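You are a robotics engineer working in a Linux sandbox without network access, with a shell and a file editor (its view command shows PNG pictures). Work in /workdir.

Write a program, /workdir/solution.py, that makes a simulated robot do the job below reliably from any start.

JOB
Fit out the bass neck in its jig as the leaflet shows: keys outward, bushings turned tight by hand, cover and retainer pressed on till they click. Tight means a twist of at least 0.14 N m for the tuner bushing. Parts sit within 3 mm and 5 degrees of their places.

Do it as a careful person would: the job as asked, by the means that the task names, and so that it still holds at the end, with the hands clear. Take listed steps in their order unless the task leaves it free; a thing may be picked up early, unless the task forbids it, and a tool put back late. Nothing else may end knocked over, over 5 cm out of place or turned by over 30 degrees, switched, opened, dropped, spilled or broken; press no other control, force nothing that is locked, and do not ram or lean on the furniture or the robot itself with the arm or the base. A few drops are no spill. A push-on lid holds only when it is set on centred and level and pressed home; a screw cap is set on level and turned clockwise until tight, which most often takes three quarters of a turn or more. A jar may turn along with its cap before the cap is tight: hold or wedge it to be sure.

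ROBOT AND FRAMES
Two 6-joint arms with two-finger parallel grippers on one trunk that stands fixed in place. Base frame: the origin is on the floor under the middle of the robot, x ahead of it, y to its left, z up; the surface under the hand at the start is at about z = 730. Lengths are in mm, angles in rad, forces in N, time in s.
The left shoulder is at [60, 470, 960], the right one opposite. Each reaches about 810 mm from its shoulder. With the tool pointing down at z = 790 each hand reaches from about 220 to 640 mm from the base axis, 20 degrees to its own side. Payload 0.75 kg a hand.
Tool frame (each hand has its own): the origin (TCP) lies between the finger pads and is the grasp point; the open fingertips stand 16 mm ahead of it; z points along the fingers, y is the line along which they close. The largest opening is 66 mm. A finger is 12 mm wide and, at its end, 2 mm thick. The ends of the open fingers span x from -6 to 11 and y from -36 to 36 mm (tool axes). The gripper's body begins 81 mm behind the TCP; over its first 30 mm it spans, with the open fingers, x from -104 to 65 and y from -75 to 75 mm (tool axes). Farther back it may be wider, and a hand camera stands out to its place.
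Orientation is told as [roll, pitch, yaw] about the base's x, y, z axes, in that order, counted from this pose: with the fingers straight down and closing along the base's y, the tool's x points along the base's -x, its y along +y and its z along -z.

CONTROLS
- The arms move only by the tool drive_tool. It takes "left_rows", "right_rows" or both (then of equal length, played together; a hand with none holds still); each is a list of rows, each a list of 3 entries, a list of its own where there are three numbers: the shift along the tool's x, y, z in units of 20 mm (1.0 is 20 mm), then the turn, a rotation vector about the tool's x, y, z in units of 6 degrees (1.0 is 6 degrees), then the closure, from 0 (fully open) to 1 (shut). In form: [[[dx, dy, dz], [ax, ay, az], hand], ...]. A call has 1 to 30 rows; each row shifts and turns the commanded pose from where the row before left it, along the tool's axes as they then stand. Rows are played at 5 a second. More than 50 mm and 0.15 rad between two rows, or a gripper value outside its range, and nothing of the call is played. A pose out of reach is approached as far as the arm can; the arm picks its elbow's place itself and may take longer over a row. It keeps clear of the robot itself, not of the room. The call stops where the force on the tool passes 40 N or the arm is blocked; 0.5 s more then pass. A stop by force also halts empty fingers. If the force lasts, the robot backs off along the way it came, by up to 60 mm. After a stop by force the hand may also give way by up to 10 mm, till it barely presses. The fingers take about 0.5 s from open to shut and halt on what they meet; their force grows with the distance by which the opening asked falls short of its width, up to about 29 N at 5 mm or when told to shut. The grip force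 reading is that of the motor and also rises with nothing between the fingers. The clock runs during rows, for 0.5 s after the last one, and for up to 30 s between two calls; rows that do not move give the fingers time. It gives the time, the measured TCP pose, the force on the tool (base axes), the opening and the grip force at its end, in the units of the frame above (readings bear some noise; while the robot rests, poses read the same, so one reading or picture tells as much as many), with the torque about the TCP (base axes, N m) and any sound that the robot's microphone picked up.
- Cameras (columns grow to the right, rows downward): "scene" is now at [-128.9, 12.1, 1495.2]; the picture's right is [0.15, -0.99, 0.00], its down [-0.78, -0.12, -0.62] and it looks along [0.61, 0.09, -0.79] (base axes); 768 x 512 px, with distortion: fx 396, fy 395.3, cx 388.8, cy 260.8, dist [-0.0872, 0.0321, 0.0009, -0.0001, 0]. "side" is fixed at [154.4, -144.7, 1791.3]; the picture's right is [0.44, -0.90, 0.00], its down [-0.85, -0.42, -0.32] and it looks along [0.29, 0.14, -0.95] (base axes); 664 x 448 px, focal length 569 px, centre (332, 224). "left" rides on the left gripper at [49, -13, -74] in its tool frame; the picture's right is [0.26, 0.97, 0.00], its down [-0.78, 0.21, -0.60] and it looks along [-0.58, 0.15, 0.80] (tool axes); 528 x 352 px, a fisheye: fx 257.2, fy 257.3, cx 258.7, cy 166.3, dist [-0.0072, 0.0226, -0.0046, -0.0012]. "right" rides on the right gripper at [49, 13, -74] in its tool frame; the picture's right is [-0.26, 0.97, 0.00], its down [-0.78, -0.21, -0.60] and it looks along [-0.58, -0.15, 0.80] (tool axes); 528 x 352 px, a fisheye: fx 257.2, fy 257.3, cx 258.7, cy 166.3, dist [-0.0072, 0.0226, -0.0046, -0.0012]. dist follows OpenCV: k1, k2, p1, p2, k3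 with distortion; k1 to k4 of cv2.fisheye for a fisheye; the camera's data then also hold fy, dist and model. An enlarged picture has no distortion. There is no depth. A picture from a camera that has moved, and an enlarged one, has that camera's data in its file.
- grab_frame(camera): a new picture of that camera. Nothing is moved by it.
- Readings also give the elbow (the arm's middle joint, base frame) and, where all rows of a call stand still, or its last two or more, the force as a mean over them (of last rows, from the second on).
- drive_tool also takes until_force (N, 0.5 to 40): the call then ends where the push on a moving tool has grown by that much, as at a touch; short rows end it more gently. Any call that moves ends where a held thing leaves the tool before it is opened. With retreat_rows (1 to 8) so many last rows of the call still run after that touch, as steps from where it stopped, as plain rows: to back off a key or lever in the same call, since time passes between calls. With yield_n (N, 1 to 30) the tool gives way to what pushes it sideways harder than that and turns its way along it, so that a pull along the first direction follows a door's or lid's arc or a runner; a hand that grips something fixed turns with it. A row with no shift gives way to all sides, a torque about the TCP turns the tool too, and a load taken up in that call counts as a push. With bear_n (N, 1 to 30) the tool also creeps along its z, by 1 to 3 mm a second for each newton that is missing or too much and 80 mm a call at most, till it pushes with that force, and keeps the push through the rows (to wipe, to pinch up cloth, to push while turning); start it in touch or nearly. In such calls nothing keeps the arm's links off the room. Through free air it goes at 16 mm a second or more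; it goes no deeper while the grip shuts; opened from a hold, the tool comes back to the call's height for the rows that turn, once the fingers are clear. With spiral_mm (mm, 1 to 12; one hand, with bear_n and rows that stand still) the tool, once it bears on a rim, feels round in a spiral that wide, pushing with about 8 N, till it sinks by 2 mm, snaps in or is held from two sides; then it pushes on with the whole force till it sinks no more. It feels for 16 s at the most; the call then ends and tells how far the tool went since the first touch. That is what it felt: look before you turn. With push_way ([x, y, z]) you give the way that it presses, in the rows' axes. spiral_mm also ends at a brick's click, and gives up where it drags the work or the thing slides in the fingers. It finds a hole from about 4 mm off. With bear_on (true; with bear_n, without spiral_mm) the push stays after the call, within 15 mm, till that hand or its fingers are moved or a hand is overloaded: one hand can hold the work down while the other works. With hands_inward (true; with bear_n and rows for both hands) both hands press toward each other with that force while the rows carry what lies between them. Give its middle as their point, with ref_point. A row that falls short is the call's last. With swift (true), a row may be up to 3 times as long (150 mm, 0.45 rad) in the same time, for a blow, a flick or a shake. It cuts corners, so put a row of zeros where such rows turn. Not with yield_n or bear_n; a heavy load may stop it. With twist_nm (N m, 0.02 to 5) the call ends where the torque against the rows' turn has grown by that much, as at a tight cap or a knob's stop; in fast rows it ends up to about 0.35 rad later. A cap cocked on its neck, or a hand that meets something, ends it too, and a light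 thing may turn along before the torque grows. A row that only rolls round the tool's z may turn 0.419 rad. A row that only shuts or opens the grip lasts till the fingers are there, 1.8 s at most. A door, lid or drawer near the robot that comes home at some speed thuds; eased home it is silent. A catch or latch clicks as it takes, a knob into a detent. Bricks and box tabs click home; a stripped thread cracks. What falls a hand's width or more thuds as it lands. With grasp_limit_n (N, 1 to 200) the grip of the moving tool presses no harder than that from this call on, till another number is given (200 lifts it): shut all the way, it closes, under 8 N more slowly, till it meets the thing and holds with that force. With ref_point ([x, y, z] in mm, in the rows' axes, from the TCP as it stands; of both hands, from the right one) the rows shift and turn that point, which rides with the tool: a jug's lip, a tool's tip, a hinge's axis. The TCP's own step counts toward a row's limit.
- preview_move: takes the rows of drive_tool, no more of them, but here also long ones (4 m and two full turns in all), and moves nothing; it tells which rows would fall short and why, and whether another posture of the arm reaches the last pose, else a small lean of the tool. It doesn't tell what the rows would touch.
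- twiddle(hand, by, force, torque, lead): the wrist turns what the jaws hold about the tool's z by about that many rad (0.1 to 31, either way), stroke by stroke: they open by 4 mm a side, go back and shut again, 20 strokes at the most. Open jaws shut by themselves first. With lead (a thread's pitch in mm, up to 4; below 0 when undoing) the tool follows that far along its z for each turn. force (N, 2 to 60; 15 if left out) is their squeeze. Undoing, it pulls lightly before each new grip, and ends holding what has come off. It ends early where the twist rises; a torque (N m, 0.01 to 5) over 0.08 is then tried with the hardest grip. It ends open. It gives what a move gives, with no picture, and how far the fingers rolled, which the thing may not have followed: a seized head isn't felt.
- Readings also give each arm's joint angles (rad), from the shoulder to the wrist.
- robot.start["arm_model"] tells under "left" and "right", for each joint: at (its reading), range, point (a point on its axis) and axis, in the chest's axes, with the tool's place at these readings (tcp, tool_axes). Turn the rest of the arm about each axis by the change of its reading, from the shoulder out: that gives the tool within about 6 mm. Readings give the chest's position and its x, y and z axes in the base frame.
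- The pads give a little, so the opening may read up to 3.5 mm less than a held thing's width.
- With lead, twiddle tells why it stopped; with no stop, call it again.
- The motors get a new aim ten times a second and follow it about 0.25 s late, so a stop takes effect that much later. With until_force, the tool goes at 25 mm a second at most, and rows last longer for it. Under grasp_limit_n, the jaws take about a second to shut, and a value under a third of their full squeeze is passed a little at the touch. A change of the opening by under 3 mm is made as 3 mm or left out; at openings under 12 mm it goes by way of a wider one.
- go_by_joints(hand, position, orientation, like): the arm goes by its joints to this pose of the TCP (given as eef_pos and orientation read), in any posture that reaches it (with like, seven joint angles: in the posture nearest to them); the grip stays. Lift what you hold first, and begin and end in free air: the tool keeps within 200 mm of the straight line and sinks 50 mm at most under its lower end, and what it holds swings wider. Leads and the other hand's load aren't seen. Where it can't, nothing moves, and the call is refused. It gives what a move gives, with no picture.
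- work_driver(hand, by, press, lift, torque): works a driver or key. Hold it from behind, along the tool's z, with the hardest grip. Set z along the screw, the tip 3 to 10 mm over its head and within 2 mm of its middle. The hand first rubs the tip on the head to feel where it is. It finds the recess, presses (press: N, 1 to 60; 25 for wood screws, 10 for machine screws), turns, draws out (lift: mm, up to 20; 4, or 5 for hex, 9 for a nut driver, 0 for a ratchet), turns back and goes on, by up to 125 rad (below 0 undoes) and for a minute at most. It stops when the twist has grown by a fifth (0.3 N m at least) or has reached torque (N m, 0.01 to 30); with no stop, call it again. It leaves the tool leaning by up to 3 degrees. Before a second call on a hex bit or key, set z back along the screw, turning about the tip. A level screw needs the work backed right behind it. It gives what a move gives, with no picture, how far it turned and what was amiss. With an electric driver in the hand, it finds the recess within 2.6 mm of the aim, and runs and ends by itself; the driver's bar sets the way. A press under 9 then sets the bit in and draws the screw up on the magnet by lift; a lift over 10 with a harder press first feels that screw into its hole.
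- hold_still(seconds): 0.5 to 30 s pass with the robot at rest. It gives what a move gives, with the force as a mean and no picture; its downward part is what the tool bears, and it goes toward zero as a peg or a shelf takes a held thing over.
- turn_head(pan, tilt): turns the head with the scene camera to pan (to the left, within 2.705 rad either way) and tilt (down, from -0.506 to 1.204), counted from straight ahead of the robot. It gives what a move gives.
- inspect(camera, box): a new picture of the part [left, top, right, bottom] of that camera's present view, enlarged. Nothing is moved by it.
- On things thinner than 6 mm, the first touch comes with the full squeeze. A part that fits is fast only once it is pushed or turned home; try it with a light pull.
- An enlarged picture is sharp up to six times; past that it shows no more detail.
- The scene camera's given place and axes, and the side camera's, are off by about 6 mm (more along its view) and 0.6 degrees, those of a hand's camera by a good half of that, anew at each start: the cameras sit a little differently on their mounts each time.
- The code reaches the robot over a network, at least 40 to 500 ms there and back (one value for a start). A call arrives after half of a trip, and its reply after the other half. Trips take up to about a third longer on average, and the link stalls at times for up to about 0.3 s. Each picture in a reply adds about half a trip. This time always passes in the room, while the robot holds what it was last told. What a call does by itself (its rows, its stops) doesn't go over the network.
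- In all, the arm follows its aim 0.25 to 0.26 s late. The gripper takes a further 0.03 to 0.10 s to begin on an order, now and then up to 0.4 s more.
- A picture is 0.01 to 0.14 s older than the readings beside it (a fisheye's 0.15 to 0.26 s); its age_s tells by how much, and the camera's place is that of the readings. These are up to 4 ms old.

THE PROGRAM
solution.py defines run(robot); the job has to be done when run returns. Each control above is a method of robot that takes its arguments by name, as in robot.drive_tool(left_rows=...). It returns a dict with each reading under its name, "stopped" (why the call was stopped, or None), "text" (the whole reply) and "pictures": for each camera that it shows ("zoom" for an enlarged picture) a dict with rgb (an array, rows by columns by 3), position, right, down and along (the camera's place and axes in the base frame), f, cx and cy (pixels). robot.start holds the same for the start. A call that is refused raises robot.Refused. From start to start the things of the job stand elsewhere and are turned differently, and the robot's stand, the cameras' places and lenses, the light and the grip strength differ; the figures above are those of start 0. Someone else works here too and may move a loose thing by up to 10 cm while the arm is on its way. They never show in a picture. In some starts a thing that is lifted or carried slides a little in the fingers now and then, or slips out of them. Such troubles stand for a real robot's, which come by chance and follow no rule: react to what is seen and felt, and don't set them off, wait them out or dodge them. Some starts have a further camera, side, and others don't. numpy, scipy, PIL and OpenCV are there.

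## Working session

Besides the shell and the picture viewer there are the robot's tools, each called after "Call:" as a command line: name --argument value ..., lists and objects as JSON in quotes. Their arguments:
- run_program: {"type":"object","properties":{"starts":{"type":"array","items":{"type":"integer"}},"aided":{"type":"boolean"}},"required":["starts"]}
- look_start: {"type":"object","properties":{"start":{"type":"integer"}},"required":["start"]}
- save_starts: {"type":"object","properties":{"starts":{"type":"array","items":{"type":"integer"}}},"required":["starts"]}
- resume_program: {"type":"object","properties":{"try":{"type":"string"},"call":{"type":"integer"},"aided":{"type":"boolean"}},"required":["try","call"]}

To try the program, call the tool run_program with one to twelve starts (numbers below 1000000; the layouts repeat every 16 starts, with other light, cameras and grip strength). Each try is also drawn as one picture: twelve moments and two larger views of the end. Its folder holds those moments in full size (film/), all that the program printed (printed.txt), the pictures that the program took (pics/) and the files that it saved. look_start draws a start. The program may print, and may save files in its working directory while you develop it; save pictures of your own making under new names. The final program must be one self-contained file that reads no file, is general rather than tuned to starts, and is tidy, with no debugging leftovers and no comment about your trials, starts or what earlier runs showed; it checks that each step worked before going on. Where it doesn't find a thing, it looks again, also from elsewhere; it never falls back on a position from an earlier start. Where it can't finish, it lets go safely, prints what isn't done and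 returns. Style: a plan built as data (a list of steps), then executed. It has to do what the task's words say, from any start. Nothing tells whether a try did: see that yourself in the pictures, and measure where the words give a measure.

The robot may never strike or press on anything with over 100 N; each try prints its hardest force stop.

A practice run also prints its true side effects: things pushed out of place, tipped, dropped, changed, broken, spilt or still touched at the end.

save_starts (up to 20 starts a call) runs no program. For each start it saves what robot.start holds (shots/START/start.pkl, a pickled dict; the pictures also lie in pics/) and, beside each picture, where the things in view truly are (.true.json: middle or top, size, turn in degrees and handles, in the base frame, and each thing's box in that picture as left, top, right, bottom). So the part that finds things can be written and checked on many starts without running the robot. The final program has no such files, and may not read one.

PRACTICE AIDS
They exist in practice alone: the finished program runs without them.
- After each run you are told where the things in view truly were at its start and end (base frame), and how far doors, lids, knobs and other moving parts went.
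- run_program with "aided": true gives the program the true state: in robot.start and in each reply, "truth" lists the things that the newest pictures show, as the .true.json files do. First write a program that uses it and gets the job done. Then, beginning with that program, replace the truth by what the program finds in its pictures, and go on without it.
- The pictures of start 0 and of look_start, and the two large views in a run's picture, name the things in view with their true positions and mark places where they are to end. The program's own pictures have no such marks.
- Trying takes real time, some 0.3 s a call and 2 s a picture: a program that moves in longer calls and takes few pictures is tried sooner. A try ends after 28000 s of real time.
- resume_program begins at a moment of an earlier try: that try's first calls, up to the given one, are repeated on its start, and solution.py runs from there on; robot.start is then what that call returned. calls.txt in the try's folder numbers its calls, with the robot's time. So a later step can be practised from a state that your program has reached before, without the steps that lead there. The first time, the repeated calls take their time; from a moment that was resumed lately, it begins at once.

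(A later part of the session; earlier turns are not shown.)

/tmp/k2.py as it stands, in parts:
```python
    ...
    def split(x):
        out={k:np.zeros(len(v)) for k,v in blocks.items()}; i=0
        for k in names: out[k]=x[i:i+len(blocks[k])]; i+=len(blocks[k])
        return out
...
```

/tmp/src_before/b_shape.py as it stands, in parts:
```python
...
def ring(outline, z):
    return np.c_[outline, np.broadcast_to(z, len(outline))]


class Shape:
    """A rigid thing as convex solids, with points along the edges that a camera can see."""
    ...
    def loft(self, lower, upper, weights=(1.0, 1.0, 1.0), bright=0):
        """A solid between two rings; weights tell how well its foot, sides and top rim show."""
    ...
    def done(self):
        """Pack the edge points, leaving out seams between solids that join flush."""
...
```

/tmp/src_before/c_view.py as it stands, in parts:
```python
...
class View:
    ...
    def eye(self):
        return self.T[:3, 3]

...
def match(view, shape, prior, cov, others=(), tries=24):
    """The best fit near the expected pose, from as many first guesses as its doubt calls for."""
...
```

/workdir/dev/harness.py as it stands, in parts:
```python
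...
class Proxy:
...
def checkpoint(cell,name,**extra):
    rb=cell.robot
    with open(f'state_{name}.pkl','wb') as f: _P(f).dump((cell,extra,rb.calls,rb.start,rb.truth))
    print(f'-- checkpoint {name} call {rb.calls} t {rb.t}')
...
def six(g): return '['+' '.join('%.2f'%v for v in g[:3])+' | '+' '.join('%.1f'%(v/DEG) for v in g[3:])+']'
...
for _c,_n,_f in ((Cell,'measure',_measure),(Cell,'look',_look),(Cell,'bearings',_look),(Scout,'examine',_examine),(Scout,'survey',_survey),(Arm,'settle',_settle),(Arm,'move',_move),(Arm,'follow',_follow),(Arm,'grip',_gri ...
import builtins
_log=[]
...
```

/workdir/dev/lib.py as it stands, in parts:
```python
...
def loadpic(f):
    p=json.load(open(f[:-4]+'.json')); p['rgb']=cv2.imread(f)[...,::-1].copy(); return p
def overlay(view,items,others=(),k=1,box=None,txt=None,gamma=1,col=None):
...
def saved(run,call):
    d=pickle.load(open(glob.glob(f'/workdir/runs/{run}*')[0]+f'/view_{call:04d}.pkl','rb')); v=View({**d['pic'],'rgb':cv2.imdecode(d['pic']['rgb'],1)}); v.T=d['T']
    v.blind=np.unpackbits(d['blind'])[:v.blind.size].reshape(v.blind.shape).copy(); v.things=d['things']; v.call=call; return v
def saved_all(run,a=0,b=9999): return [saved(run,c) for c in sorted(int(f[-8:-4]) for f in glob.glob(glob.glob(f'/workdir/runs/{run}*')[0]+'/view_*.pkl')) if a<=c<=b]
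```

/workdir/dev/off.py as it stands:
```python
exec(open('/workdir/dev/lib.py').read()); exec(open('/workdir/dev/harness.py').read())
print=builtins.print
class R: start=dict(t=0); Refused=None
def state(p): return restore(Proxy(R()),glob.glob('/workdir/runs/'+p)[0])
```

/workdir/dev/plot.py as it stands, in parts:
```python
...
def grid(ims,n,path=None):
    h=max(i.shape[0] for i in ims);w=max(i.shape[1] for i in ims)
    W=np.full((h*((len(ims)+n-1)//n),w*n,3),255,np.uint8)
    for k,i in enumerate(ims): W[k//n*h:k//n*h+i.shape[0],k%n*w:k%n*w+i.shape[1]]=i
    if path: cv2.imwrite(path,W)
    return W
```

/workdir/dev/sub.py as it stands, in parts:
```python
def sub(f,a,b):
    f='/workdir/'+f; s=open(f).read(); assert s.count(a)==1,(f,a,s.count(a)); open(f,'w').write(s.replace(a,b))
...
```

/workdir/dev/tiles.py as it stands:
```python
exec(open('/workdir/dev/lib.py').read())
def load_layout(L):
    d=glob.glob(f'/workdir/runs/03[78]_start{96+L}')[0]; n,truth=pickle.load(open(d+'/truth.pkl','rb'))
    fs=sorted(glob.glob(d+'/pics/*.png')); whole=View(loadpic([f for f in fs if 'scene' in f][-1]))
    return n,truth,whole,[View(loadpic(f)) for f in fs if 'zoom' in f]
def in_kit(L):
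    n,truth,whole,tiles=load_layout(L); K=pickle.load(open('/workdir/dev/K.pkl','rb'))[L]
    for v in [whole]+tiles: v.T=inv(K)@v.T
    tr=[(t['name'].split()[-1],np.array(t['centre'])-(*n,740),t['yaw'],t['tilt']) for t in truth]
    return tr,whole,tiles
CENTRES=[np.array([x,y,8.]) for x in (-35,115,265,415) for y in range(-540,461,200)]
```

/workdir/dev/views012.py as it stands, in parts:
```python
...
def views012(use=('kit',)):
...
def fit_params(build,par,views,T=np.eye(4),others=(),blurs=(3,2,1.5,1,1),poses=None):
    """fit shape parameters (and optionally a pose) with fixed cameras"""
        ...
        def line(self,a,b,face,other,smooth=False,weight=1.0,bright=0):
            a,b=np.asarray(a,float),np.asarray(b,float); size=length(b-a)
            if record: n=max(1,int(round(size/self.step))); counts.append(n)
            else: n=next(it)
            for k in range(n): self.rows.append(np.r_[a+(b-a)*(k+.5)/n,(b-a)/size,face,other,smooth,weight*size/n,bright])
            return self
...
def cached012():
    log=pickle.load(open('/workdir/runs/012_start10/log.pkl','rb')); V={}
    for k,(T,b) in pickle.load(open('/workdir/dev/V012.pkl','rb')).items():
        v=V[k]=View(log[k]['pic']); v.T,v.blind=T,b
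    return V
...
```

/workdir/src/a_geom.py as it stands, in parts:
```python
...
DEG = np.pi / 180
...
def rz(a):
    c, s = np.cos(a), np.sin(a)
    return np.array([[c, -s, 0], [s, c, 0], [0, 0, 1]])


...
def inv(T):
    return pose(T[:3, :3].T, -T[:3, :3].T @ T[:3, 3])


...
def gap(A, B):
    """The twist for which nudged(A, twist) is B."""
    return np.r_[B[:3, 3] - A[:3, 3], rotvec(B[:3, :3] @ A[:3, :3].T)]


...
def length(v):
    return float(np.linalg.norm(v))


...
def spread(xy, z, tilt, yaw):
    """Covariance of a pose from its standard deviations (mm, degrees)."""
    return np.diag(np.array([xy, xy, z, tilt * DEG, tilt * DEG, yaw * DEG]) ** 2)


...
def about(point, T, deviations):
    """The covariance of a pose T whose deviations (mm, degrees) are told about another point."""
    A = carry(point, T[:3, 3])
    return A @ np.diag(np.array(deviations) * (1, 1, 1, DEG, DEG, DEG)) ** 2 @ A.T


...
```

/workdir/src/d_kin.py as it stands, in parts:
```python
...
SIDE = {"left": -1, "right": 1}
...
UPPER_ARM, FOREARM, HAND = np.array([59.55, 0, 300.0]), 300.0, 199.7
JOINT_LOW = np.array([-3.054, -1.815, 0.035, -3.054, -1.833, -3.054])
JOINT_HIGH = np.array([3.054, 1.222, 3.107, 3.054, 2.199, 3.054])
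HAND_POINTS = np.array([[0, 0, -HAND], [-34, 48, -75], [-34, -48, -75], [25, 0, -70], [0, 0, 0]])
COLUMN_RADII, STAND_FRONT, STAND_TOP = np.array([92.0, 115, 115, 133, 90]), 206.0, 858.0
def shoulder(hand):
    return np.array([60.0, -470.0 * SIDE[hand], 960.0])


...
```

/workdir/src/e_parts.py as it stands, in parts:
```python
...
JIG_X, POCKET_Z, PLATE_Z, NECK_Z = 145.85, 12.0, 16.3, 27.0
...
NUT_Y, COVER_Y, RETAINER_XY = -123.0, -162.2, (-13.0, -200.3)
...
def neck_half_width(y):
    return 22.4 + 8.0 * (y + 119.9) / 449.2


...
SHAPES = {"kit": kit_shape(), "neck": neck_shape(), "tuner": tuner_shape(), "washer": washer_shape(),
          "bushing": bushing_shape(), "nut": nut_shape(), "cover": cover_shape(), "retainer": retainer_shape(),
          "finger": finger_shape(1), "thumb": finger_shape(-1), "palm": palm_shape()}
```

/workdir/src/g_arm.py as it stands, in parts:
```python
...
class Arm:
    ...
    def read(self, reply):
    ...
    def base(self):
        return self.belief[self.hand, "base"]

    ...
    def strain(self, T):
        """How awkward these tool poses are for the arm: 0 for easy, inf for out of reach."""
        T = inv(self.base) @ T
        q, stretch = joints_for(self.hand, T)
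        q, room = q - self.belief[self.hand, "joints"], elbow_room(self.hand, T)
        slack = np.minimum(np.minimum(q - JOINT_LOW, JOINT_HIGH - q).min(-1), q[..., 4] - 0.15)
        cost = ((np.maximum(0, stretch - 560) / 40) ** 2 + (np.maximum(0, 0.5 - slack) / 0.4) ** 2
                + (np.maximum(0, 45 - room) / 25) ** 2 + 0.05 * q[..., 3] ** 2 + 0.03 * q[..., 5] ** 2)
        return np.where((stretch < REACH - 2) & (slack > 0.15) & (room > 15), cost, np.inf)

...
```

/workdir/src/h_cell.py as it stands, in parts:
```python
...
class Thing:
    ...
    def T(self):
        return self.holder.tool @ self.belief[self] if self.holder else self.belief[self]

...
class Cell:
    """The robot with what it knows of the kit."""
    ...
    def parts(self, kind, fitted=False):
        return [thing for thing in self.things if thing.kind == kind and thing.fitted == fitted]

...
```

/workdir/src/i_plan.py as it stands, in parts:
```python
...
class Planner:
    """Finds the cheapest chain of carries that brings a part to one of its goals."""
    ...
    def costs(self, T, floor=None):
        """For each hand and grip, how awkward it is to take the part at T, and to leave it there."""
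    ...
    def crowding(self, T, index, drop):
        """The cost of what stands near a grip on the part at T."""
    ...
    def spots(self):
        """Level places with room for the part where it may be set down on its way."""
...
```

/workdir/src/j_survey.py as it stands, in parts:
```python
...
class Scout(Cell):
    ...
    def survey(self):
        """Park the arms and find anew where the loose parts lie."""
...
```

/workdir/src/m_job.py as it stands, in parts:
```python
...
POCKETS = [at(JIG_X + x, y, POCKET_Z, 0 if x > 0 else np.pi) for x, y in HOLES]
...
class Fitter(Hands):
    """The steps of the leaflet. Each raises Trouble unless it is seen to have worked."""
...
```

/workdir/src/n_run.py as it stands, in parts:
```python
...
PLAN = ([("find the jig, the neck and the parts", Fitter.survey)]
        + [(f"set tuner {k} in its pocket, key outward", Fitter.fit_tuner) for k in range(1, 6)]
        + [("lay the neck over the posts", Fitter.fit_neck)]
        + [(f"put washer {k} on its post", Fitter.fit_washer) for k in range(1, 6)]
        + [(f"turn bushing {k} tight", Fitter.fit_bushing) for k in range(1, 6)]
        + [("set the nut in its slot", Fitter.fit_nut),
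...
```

```bash
cd /workdir && cat > /tmp/p1.py <<'E'
exec(open('/workdir/dev/off.py').read())
for st in ('044_start0/state_r68.pkl','044_start12/state_r88.pkl'):
    c,_=state(st)
    print([(t.kind[0],t.T[:3,3].round().tolist(),t.sure) for t in c.things if t.kind=='tuner'])
    part=[t for t in c.parts('tuner') if t.sure][0]; P=Planner(c,part)
    tab=P.costs(part.T)[0].reshape(2,-1); print('take',np.isfinite(tab).sum(1),[ (round(float(P.crowding(part.T,i,0)),1)) for i in np.argsort(tab.ravel())[:10]],np.sort(tab.ravel())[:10])
    for g in POCKETS: print('  goal',np.isfinite(P.costs(g)[1].reshape(2,-1)).sum(1),end='')
    sp=P.spots(); print(); print('spots',[(s[:3,3].round().tolist(),np.isfinite(P.costs(s,s[2,3])[0].reshape(2,-1)).sum(1).tolist()) for s in sp])
    a=c.arms['left']; print(a.base[:3,3], c.belief['left','joints'])
E
python /tmp/p1.py; dev/ov 044_start3 32,66,82,84 2 600
```

```text
[('t', [224.0, 178.0, 0.0], False), ('t', [258.0, 240.0, 0.0], False), ('t', [224.0, 116.0, 0.0], False), ('t', [327.0, 304.0, 0.0], False), ('t', [323.0, 50.0, 0.0], np.True_)]
take [0 0] [inf, inf, inf, inf, inf, inf, inf, inf, inf, inf] [inf inf inf inf inf inf inf inf inf inf]
  goal [  0 144]  goal [  0 231]  goal [  0 315]  goal [  0 327]  goal [  0 382]
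spots [([146.0, -100.0, 12.0], [45, 57]), ([146.0, -60.0, 12.0], [91, 23]), ([146.0, -20.0, 12.0], [135, 0]), ([146.0, 20.0, 12.0], [202, 0]), ([146.0, 60.0, 12.0], [284, 0]), ([146.0, 100.0, 12.0], [339, 0]), ([66.0, -140.0, 0.0], [68, 249]), ([66.0, -100.0, 0.0], [123, 147]), ([66.0, -60.0, 0.0], [193, 82])]
[-386.25  -94.84 -737.56] [-0.    0.    0.01  0.02  0.01  0.01]
[('t', [320.0, 194.0, -0.0], False), ('t', [224.0, 116.0, 0.0], False), ('t', [284.0, 316.0, 2.0], False), ('t', [258.0, 233.0, -0.0], False), ('t', [224.0, 54.0, -0.0], np.True_)]
take [0 0] [0.0, 0.0, 0.0, 0.0, 0.0, 0.3, inf, inf, inf, inf] [inf inf inf inf inf inf inf inf inf inf]
  goal [  0 100]  goal [  0 150]  goal [  0 205]  goal [  0 264]  goal [  0 329]
spots [([146.0, -100.0, 12.0], [0, 47]), ([146.0, -60.0, 12.0], [0, 14]), ([146.0, -20.0, 12.0], [26, 0]), ([146.0, 20.0, 12.0], [64, 0]), ([146.0, 60.0, 12.0], [96, 0]), ([146.0, 100.0, 12.0], [137, 0]), ([66.0, -140.0, 0.0], [0, 198]), ([66.0, -100.0, 0.0], [19, 135]), ([66.0, -60.0, 0.0], [53, 85])]
[-432.34  -42.18 -740.33] [-0.01  0.   -0.    0.08  0.04 -0.07]
[32, 66, 82, 84]
```

View /tmp/a.png

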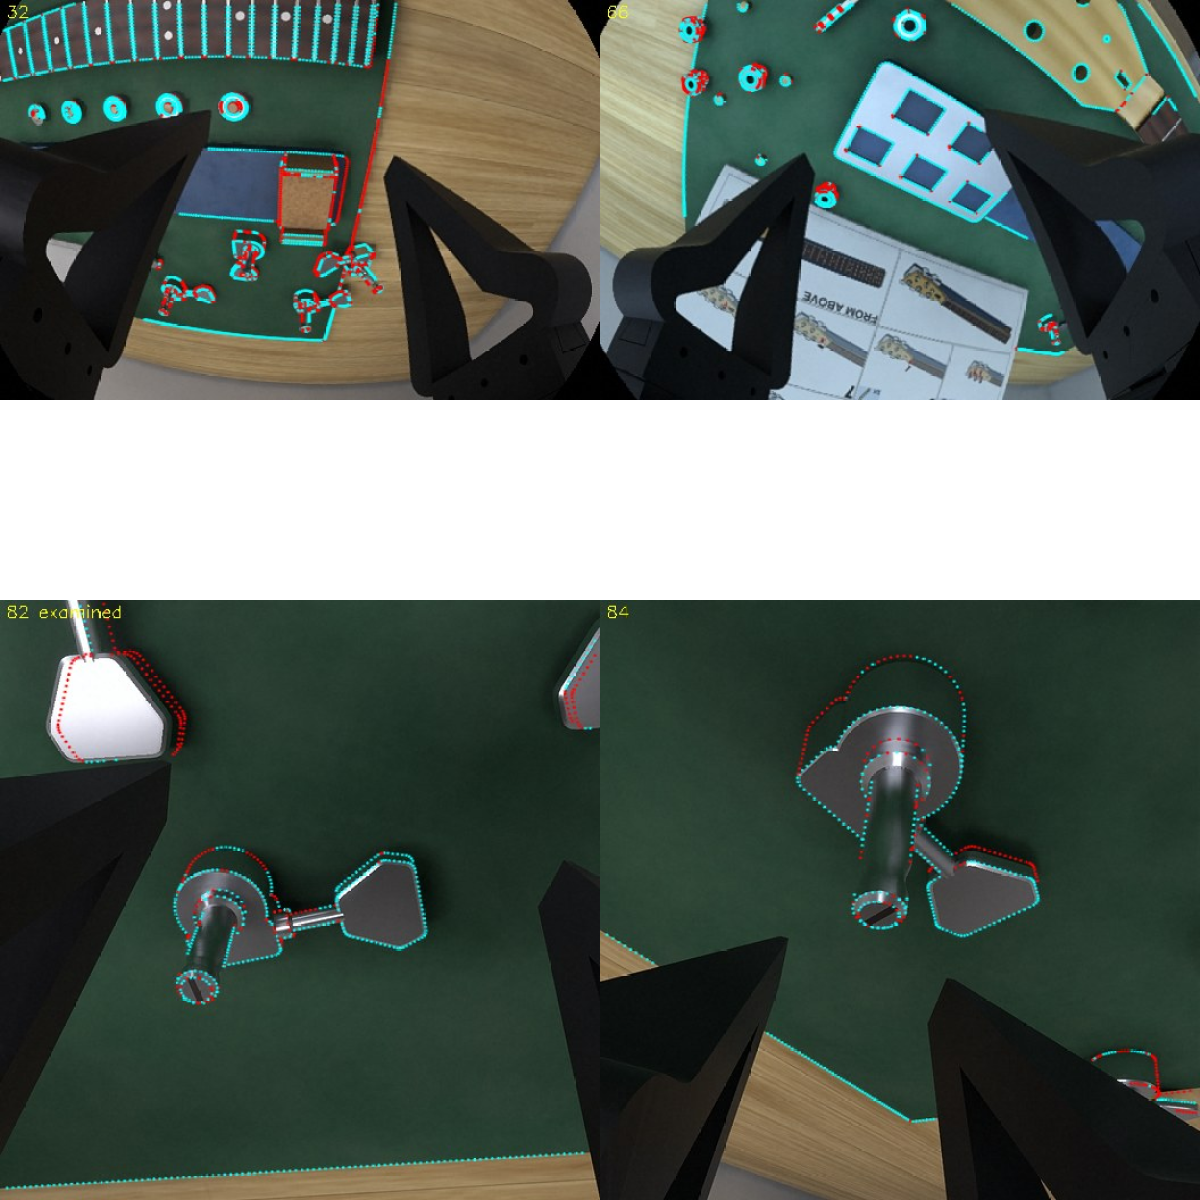

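```bash
cd /workdir && cat > /tmp/p2.py <<'E'
exec(open('/workdir/dev/tiles.py').read())
for L in range(16):
    n,truth,_,_=load_layout(L); out=[]
    for t in truth:
        k=t['name'].split()[-1]; c=np.array(t['centre'])
        if k=='tuner': c=c-rz(t['yaw']*DEG+np.pi/2)@(21.3,-6.8,0)
        d=[length((c-shoulder(h))[:2]) for h in SIDE]
        if min(d)>620: out.append(f'{k[0]}{min(d):.0f}')
    print(L,n,out,'pockets R',[round(length((P[:3,3]+(*n,0)-shoulder('right'))[:2])) for P in POCKETS[::2]],'nut',round(length(np.array([JIG_X+n[0],NUT_Y+n[1]])-shoulder('right')[:2])),'neck',[round(length(np.array([JIG_X+n[0],22+n[1]])-shoulder(h)[:2])) for h in SIDE])
st=pickle.load(open('shots/0/start.pkl','rb')); print([j['range'] for j in st['arm_model']['left']['joints']] if 'joints' in st['arm_model']['left'] else st['arm_model']['left'])
# kit vs neck in left views
for s in (0,3,7,12):
  for v in saved_all(f'044_start{s}',30,44):
    oth=[(SHAPES[t[0]],t[1]) for t in v.things[1:]]
    f=match(v,SHAPES['kit'],np.eye(4),about(v.eye,np.eye(4),(2,2,2,.6,.6,.6)),oth)
    N=v.things[1][1]; g=match(v,SHAPES['neck'],f.T@N,spread(1.5,.1,.02,.2),[]); 
    print(s,v.call,v.model,'kit %.2f'%f.score,'neck %.2f'%g.score,six(gap(np.eye(4),inv(f.T)@g.T)),'believed',six(gap(np.eye(4),N)))
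E
python /tmp/p2.py
```

```text
0 [394.0, 95.0] ['t666', 't734'] pockets R [621, 566, 533] nut 652 neck [596, 758]
1 [295.0, -5.0] ['t655', 't686'] pockets R [483, 435, 398] nut 512 neck [592, 618]
2 [294.0, -5.0] ['t646'] pockets R [482, 434, 397] nut 511 neck [591, 618]
3 [294.0, 145.0] [] pockets R [578, 509, 482] nut 622 neck [486, 742]
4 [444.0, 96.0] ['t624', 't640', 't739', 't724'] pockets R [663, 612, 577] nut 691 neck [636, 792]
5 [344.0, 45.0] ['t630'] pockets R [551, 499, 465] nut 582 neck [589, 688]
6 [344.0, 145.0] ['t640'] pockets R [614, 549, 521] nut 653 neck [526, 768]
7 [394.0, 46.0] ['t716', 't671'] pockets R [594, 546, 510] nut 620 neck [626, 721]
8 [344.0, 195.0] ['t639'] pockets R [649, 579, 553] nut 692 neck [499, 810]
9 [345.0, -5.0] ['t670', 't709', 't727'] pockets R [525, 481, 444] nut 550 neck [625, 650]
10 [294.0, 95.0] ['t636'] pockets R [543, 480, 450] nut 583 neck [519, 699]
11 [294.0, 145.0] [] pockets R [578, 509, 482] nut 622 neck [486, 742]
12 [444.0, 46.0] ['t680', 't742', 't671', 't683', 't713'] pockets R [637, 592, 555] nut 660 neck [665, 755]
13 [344.0, 145.0] [] pockets R [614, 549, 521] nut 653 neck [526, 768]
14 [344.0, 195.0] [] pockets R [649, 579, 553] nut 692 neck [499, 810]
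15 [294.0, 195.0] [] pockets R [615, 541, 517] nut 662 neck [456, 785]
{'at': [0.72449, 0.20909, 0.0, 1.54828, 0.00122, 1.39382, 0.72326], 'range': [[-3.05433, 3.05433], [-1.81514, 1.22173], [0.0, 0.0], [0.03491, 3.10669], [-3.05433, 3.05433], [-1.8326, 2.19911], [-3.05433, 3.05433]], 'point': [[60.0, 470.0, -48.0], [60.0, 470.0, 0.0], [60.0, 470.0, 0.0], [150.2, 390.1, 281.1], [297.4, 259.9, 244.0], [371.0, 194.8, 225.5], [370.2, 195.3, 120.7]], 'axis': [[0.0, 0.0, -1.0], [0.6627, 0.7489, 0.0], [0.0, 0.0, 0.0], [0.6627, 0.7489, 0.0], [-0.7359, 0.6512, 0.1855], [0.6626, 0.749, -0.0012], [0.008, -0.0055, 1.0]], 'slides': [False, False, False, False, False, False, False], 'tcp': [369.5, 195.9, 25.7], 'tool_axes': [[-1.0, 0.0002, 0.0072], [0.0003, 1.0, 0.0055], [-0.0072, 0.0055, -1.0]]}Traceback (most recent call last):
  File "/tmp/p2.py", line 17, in <module>
    print(s,v.call,v.model,'kit %.2f'%f.score,'neck %.2f'%g.score,six(gap(np.eye(4),inv(f.T)@g.T)),'believed',six(gap(np.eye(4),N)))
                                                                  ^^^
NameError: name 'six' is not defined
```

```bash
cd /workdir && python - <<'E'
exec(open('dev/sub.py').read())
sub('src/g_arm.py','''        slack = np.minimum(np.minimum(q - JOINT_LOW, JOINT_HIGH - q).min(-1), q[..., 4] - 0.15)
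''','''        slack = np.minimum(q - JOINT_LOW, JOINT_HIGH - q).min(-1)
''')
sub('src/g_arm.py','''(np.maximum(0, 0.5 - slack) / 0.4) ** 2''','''(np.maximum(0, 0.35 - slack) / 0.35) ** 2''')
sub('src/g_arm.py','''(slack > 0.15)''','''(slack > 0)''')
sub('src/d_kin.py','''JOINT_LOW = np.array([-3.054, -1.815, 0.035, -3.054, -1.833, -3.054])
JOINT_HIGH = np.array([3.054, 1.222, 3.107, 3.054, 2.199, 3.054])
''','''JOINT_LOW = np.array([-2.9, -1.65, 0.2, -2.9, 0.25, -2.85])
JOINT_HIGH = np.array([2.9, 1.208, 2.95, 2.9, 2.05, 2.85])
''')
sub('dev/harness.py','''import builtins''','''PLAN[0]=(PLAN[0][0],Fitter.survey)
import builtins''')
E
cat > dev/s16.py <<'E'
# offline survey of layouts -> dev/S{L}.pkl
exec(open('/workdir/dev/off.py').read())
class Fake:
    def __init__(s,L):
        d=glob.glob(f'/workdir/runs/03[78]_start{96+L}')[0]; fs=sorted(glob.glob(d+'/pics/*.png')); s.fs=[f for f in fs if 'scene' in f][-1:]+[f for f in fs if 'zoom' in f]
        s.start=pickle.load(open('/workdir/shots/10/start.pkl','rb')); s.Refused=None
    def turn_head(s,**k): pass
    def grab_frame(s,camera): s.k=0; return {'text':'','pictures':{'scene':loadpic(s.fs[0])}}
    def inspect(s,**k): s.k+=1; return {'text':'','pictures':{'zoom':loadpic(s.fs[s.k])}}
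Cell.park_both=lambda s:None; Cell.orient=lambda s,a:None
for L in map(int,sys.argv[1:]):
    f=Fitter(Proxy(Fake(L))); print('L',L,end=' '); f.survey()
    f.leads=[]; os.chdir('/workdir/dev'); checkpoint(f,f'L{L}')
E
(python dev/s16.py 0 1 2 3 4 5 6 7 > /tmp/o1 2>&1 & python dev/s16.py 8 9 10 11 12 13 14 15 > /tmp/o2 2>&1; wait); cat /tmp/o1 /tmp/o2 | grep -v checkpoint | python -c "
import sys,re
out=''
for l in sys.stdin:
    if l.startswith('L'): out+='\n'+re.sub(r'\[\d+\] t=\S+ survey','',l.strip())+' '
    else:
        w=l.split(); star=[x for x in w[1:] if '*' in x]; rest=[x for x in w[1:] if '*' not in x]
        out+=f'| {w[0][0]}{len(star)}:'+','.join(re.sub(r'\*@\(.*\)','',x) for x in star)+(' +'+rest[0].split('@')[0] if rest else '')+' '
print(out)"
```

```text
L 0 Traceback (most recent call last): | F0: +"/workdir/dev/s16.py", | f0: +print('L',L,end=' | ~0: | F0: +"<string>", | F0: +"/workdir/src/j_survey.py", | v0: += | F0: +"/workdir/src/j_survey.py", | s0: +tilt=tilt) | ~0: | F0: +"<string>", | A0: +'NoneType' 
L 8 Traceback (most recent call last): | F0: +"/workdir/dev/s16.py", | f0: +print('L',L,end=' | ~0: | F0: +"<string>", | F0: +"/workdir/src/j_survey.py", | v0: += | F0: +"/workdir/src/j_survey.py", | s0: +tilt=tilt) | ~0: | F0: +"<string>", | A0: +'NoneType' 
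```

```bash
cd /workdir && sed -i "s/def turn_head(s,\*\*k): pass/def turn_head(s,**k): return {'text':''}/" dev/s16.py && cat > dev/sum16 <<'E'
#!/usr/bin/env python
import sys,re
out=''
for l in sys.stdin:
    if 'checkpoint' in l: continue
    if l.startswith('L'): out+='\n'+re.sub(r'\[\d+\] t=\S+ survey','',l.strip())+' '
    else:
        w=l.split(); star=[x for x in w[1:] if '*' in x]; rest=[x for x in w[1:] if '*' not in x]
        out+=f'| {w[0][0]}{len(star)}:'+','.join(re.sub(r'\*@\(.*\)','',x) for x in star[-2:])+(' +'+rest[0].split('@')[0] if rest else '')+' '
print(out)
E
chmod +x dev/sum16; (python dev/s16.py 0 1 2 3 4 5 6 7 > /tmp/o1 2>&1 & python dev/s16.py 8 9 10 11 12 13 14 15 > /tmp/o2 2>&1; wait); cat /tmp/o1 /tmp/o2 | dev/sum16
```

```text
Still running in the background as job /tmp/bash_jobs.1000/33d8cdfb318d (pid 8091).
```

```bash
cd /workdir && cat /tmp/bash_jobs.1000/33d8cdfb318d/stdout | cut -c1-200; cat > /tmp/p2.py <<'E'
exec(open('/workdir/dev/off.py').read())
for s in (0,3,7,12):
  for v in saved_all(f'044_start{s}',30,44)[:5]:
    oth=[(SHAPES[t[0]],t[1]) for t in v.things[1:]]
    f=match(v,SHAPES['kit'],np.eye(4),about(v.eye,np.eye(4),(2,2,2,.6,.6,.6)),oth)
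    N=v.things[1][1]; g=match(v,SHAPES['neck'],f.T@N,spread(1.5,.1,.02,.2),[]); 
    print(s,v.call,v.model,'kit %.2f'%f.score,six(gap(np.eye(4),f.T)),'neck %.2f'%g.score,six(gap(np.eye(4),inv(f.T)@g.T)),'believed',six(gap(np.eye(4),N)))
E
python /tmp/p2.py
```

```text
L 0  cpu 69 neck [0.08 -0.09 -0.33 | 0.1 -0.0 0.0] | t5:234,207 | w5:147,135 | b5:156,114 | n1:222 | c1:103t41 +55 | r1:64 
L 1  cpu 58 neck [-0.07 -0.04 -0.44 | 0.0 -0.1 -0.0] | t5:181,141 | w5:137,135 | b5:106,98 +42 | n1:151 +25 | c1:95 | r1:56 +17 
L 2  cpu 40 neck [0.23 -0.13 -0.53 | 0.0 0.0 0.0] | t5:200,158 | w5:130,128 | b5:144,100 | n1:197 | c1:99 | r1:95 
L 3  cpu 112 neck [0.22 -0.02 -0.48 | -0.0 0.0 -0.0] | t4:200,133 +21 | w5:135,134 | b5:140,112 | n1:226 | c1:96 +25 | r1:62 
L 4  cpu 43 neck [0.31 0.12 -0.61 | -0.0 -0.0 -0.0] | t5:204,154 | w5:110,108 | b5:151,90 | n1:129 | c1:84 +20 | r1:41 
L 5  cpu 41 neck [0.05 -0.08 -0.41 | 0.0 -0.0 0.0] | t5:248,205 | w5:158,155 | b5:192,169 | n1:171 +16 | c1:86 | r1:95 
L 6  cpu 40 neck [-0.05 0.01 -0.37 | 0.0 -0.0 0.0] | t5:212,184 | w5:142,134 | b5:146,140 | n1:183 +35 | c1:137 +28 | r1:103 
L 7  cpu 92 neck [0.30 -0.13 -0.54 | 0.0 -0.1 0.0] | t5:192,158 | w5:125,125 | b4:118,118 +32 | n1:104 +18 | c1:55t43 +39 | r1:109 
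L 8  cpu 142 neck [0.37 0.03 -0.43 | -0.0 -0.0 -0.0] | t4:179,176 | w5:117,104 | b5:170,105t74 +39 | n1:148 | c0: | r1:87 
L 9  cpu 47 neck [-0.05 -0.15 -0.44 | 0.0 0.1 0.0] | t5:180,121t19 | w5:132,117 | b5:147,119 | n1:116 +18 | c1:91 | r1:79 
L 10  cpu 39 neck [0.15 -0.07 -0.50 | -0.0 -0.1 -0.0] | t5:186,161 | w5:126,115 | b5:111,110 | n1:136 | c1:114 +13 | r1:88 
L 11  cpu 38 neck [0.06 0.03 -0.53 | -0.0 0.0 -0.0] | t5:177,128 | w5:132,118 | b5:151,126 | n1:102 | c1:133 | r1:49t180 +18 
L 12  cpu 111 neck [0.16 -0.01 -0.42 | -0.0 -0.0 -0.0] | t5:102,61 | w5:85,68 | b5:96,87 | n1:103t46 +85 | c0: +33 | r1:56 
L 13  cpu 183 neck [0.33 0.05 -0.67 | -0.0 -0.0 -0.0] | t5:206,99t17 | w5:122,112 | b5:171,149 | n1:148 +21 | c1:79t15 +30 | r1:88 
L 14  cpu 62 neck [0.31 0.03 -0.43 | 0.0 0.1 0.0] | t5:203,192 | w5:125,124 | b5:136,130 | n1:157 | c1:106t41 +39 | r1:109 
L 15  cpu 35 neck [0.08 0.03 -0.43 | 0.0 -0.0 -0.0] | t5:207,203 | w5:145,132 | b5:169,125 | n1:231 | c1:98t28 | r1:76 
0 32 fisheye kit 0.61 [-0.53 -0.22 3.17 | -0.3 0.3 0.0] neck 0.71 [0.66 0.60 -2.41 | -0.1 -0.0 -0.1] believed [0.53 0.40 -0.89 | -0.0 -0.0 -0.1]
0 34 fisheye kit 0.73 [-0.03 0.02 0.10 | -0.0 0.0 -0.0] neck 0.81 [0.01 0.10 -0.86 | -0.0 -0.0 -0.0] believed [0.34 0.24 -0.87 | -0.0 -0.0 -0.0]
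0 36 None kit 0.74 [-0.02 0.04 0.12 | -0.0 0.0 -0.0] neck 0.93 [1.69 -0.18 -0.76 | 0.0 -0.0 0.0] believed [0.44 0.05 -0.84 | 0.0 -0.0 0.0]
0 38 None kit 0.64 [-0.50 1.65 0.03 | 0.1 -0.0 0.0] neck 0.82 [1.13 -1.13 -0.59 | 0.0 -0.0 0.1] believed [0.44 0.02 -0.73 | 0.0 -0.0 0.1]
0 40 None kit 0.72 [0.05 0.10 -0.46 | 0.0 -0.1 -0.0] neck 0.82 [1.61 0.73 -0.61 | 0.0 -0.0 0.0] believed [0.32 0.09 -0.63 | 0.0 -0.0 0.1]
3 32 fisheye kit 0.66 [-0.88 -1.52 3.26 | -0.4 0.1 -0.1] neck 0.80 [0.77 0.36 -2.36 | -0.2 -0.0 -0.0] believed [0.16 -1.04 -0.89 | -0.1 -0.0 -0.1]
7 32 fisheye kit 0.70 [-0.03 -1.56 2.26 | -0.3 0.3 0.2] neck 0.80 [1.26 0.22 -1.92 | -0.1 -0.1 0.0] believed [1.42 -1.14 -0.75 | -0.0 -0.1 0.2]
7 34 fisheye kit 0.73 [0.00 -0.23 0.37 | -0.1 0.0 0.0] neck 0.83 [0.24 -0.31 -0.86 | -0.0 -0.0 0.0] believed [0.83 -0.66 -0.74 | -0.0 -0.0 0.1]
7 36 None kit 0.50 [-0.56 -0.30 -0.11 | 0.7 -1.4 0.2] neck 0.89 [7.86 -1.42 -1.07 | -0.0 -0.0 0.2] believed [0.83 -0.66 -0.74 | -0.0 -0.0 0.1]
12 32 fisheye kit 0.71 [-0.50 -1.40 -0.20 | -0.0 -0.1 -0.1] neck 0.82 [0.43 -0.21 -0.58 | -0.0 -0.1 0.1] believed [-0.14 -1.52 -0.64 | -0.0 -0.1 -0.0]
12 34 fisheye kit 0.73 [-0.02 -0.37 -0.16 | 0.0 -0.0 0.1] neck 0.83 [0.12 -0.31 -0.69 | -0.0 -0.1 -0.0] believed [-0.33 -0.99 -0.59 | -0.0 -0.1 -0.0]
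12 36 None kit 0.47 [-0.05 -0.72 0.20 | 0.6 -0.8 0.7] neck 0.86 [0.30 0.88 -0.85 | -0.1 -0.1 -0.9] believed [-0.14 -1.03 -0.54 | -0.0 -0.1 -0.1]
```

```bash
cd /workdir && python - <<'E'
exec(open('/workdir/dev/off.py').read())
ims=[]
for s,c in ((0,36),(0,38),(0,42),(0,44),(7,36),(12,36)):
    v=saved(f'044_start{s}',c); ims.append(overlay(v,[(SHAPES['kit'],np.eye(4))],[(SHAPES[t[0]],t[1]) for t in v.things[1:]],txt=f'{s} {c}',gamma=.8))
grid(ims,3,'/tmp/a.png')
E
```

```text
(no output)
```

View /tmp/a.png

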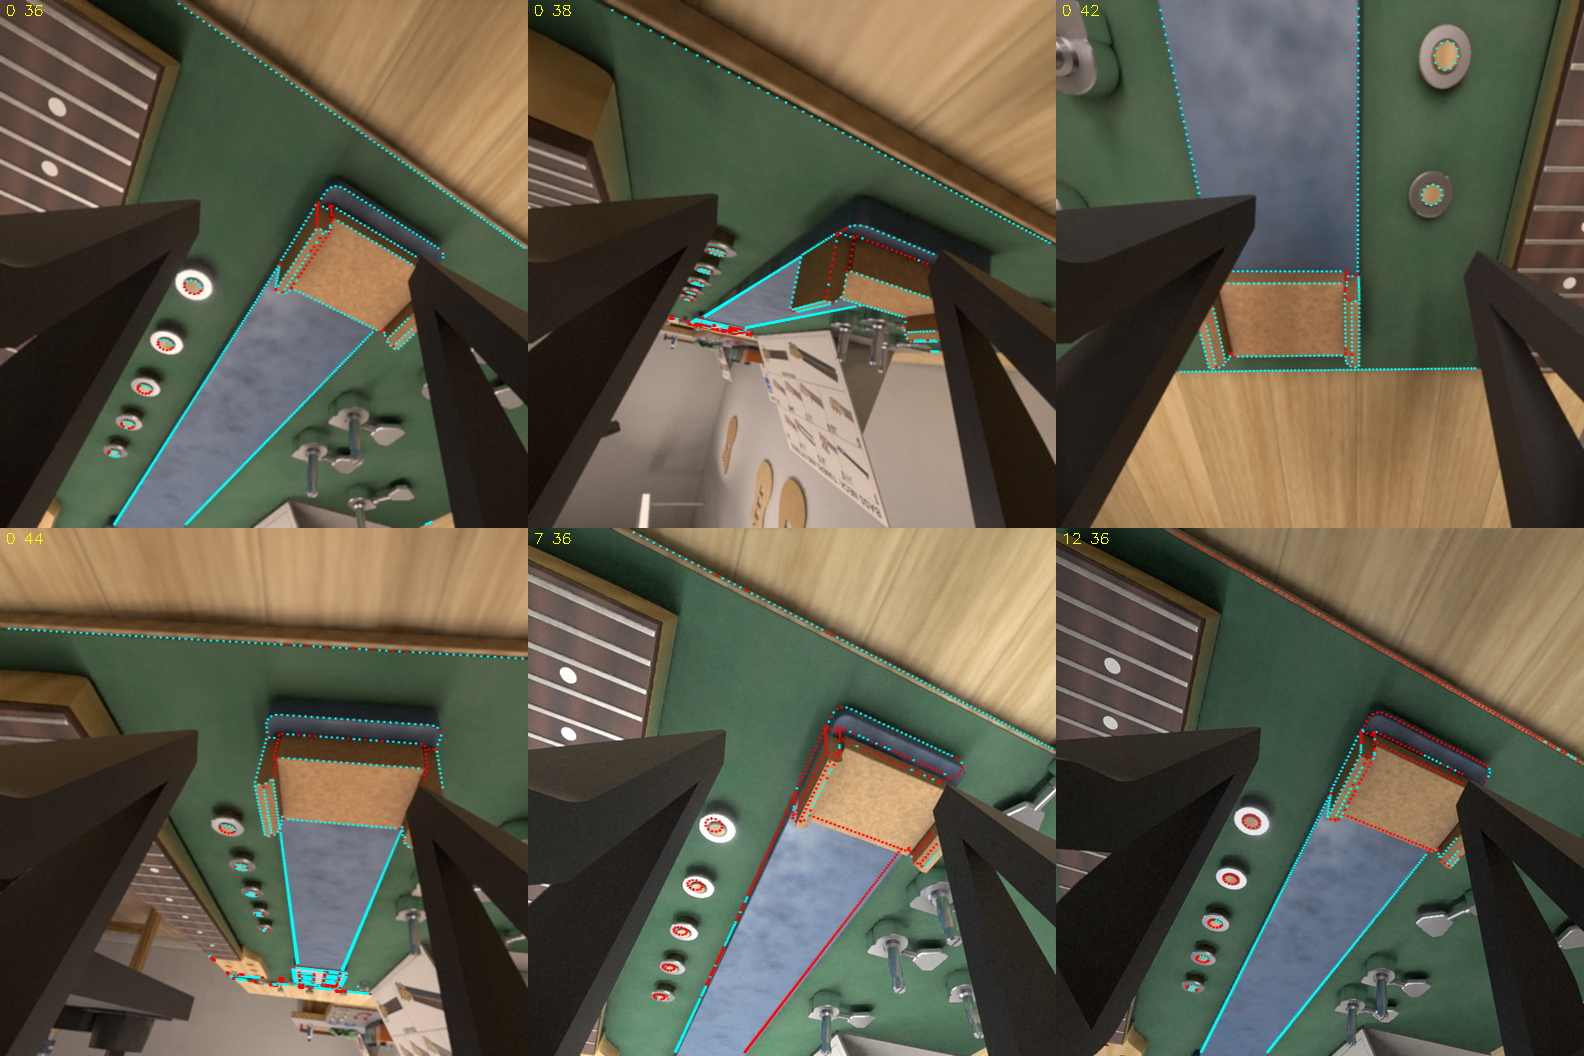

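```bash
cd /workdir && cat > /tmp/n1.py <<'E'
exec(open('/workdir/dev/views012.py').read())
V=cached012()
def build(bz0=27.,bz1=27.,fz0=27.7,fz1=27.7,y0=-120.1,sl=635.4,w0=22.3,w1=30.3,end=329.3,fw=1.05):
    shape=Shape(2.5)
    o=np.array([[-w0,-119.9],[w0,-119.9],[w1,end],[-w1,end]])
    shape.loft(ring(o,0),ring(o,np.array([bz0,bz0,bz1,bz1])),(0,0,.6))
    for y in y0+sl*(1-2**(-np.arange(1,22)/12)):
        w=neck_half_width(y)-1.5; z=fz0+(fz1-fz0)*(y+120)/450
        for s in (1,-1): shape.line((-w,y+fw*s,z),(w,y+fw*s,z),Z,Z,weight=.4,bright=-s)
    shape.inside=lambda P,m=0:np.zeros(len(P),bool); shape.hides=lambda P,e,m=0:np.zeros(len(P),bool)
    return shape.done()
import inspect; par={k:v.default for k,v in inspect.signature(build).parameters.items()}
for name,vs in (('012 right',[v for k,v in V.items() if k%2 and k<96]),('012 left',[v for k,v in V.items() if k%2 and k>96]),('044 s0',saved_all('044_start0',34,62))):
    print(name,len(vs)); fit_params(build,par,vs)
E
python /tmp/n1.py
```

```text
012 right 40
bz0=27.01±0.03 bz1=27.96±0.21 fz0=27.81±0.08 fz1=26.60±0.59 y0=-120.07±0.09 sl=636.10±1.43 w0=22.21±0.02 w1=31.16±0.18 end=329.28±2.00 fw=1.12±0.02
012 left 41
bz0=27.12±0.04 bz1=27.07±0.02 fz0=28.09±0.03 fz1=27.83±0.01 y0=-120.07±0.02 sl=635.38±0.04 w0=22.24±0.02 w1=30.25±0.01 end=330.05±0.02 fw=1.01±0.01
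044 s0 13
bz0=25.87±0.14 bz1=26.10±0.08 fz0=27.85±0.13 fz1=27.48±0.04 y0=-119.86±0.21 sl=634.89±0.33 w0=28.60±0.18 w1=29.99±0.06 end=329.40±0.07 fw=1.18±0.02
```

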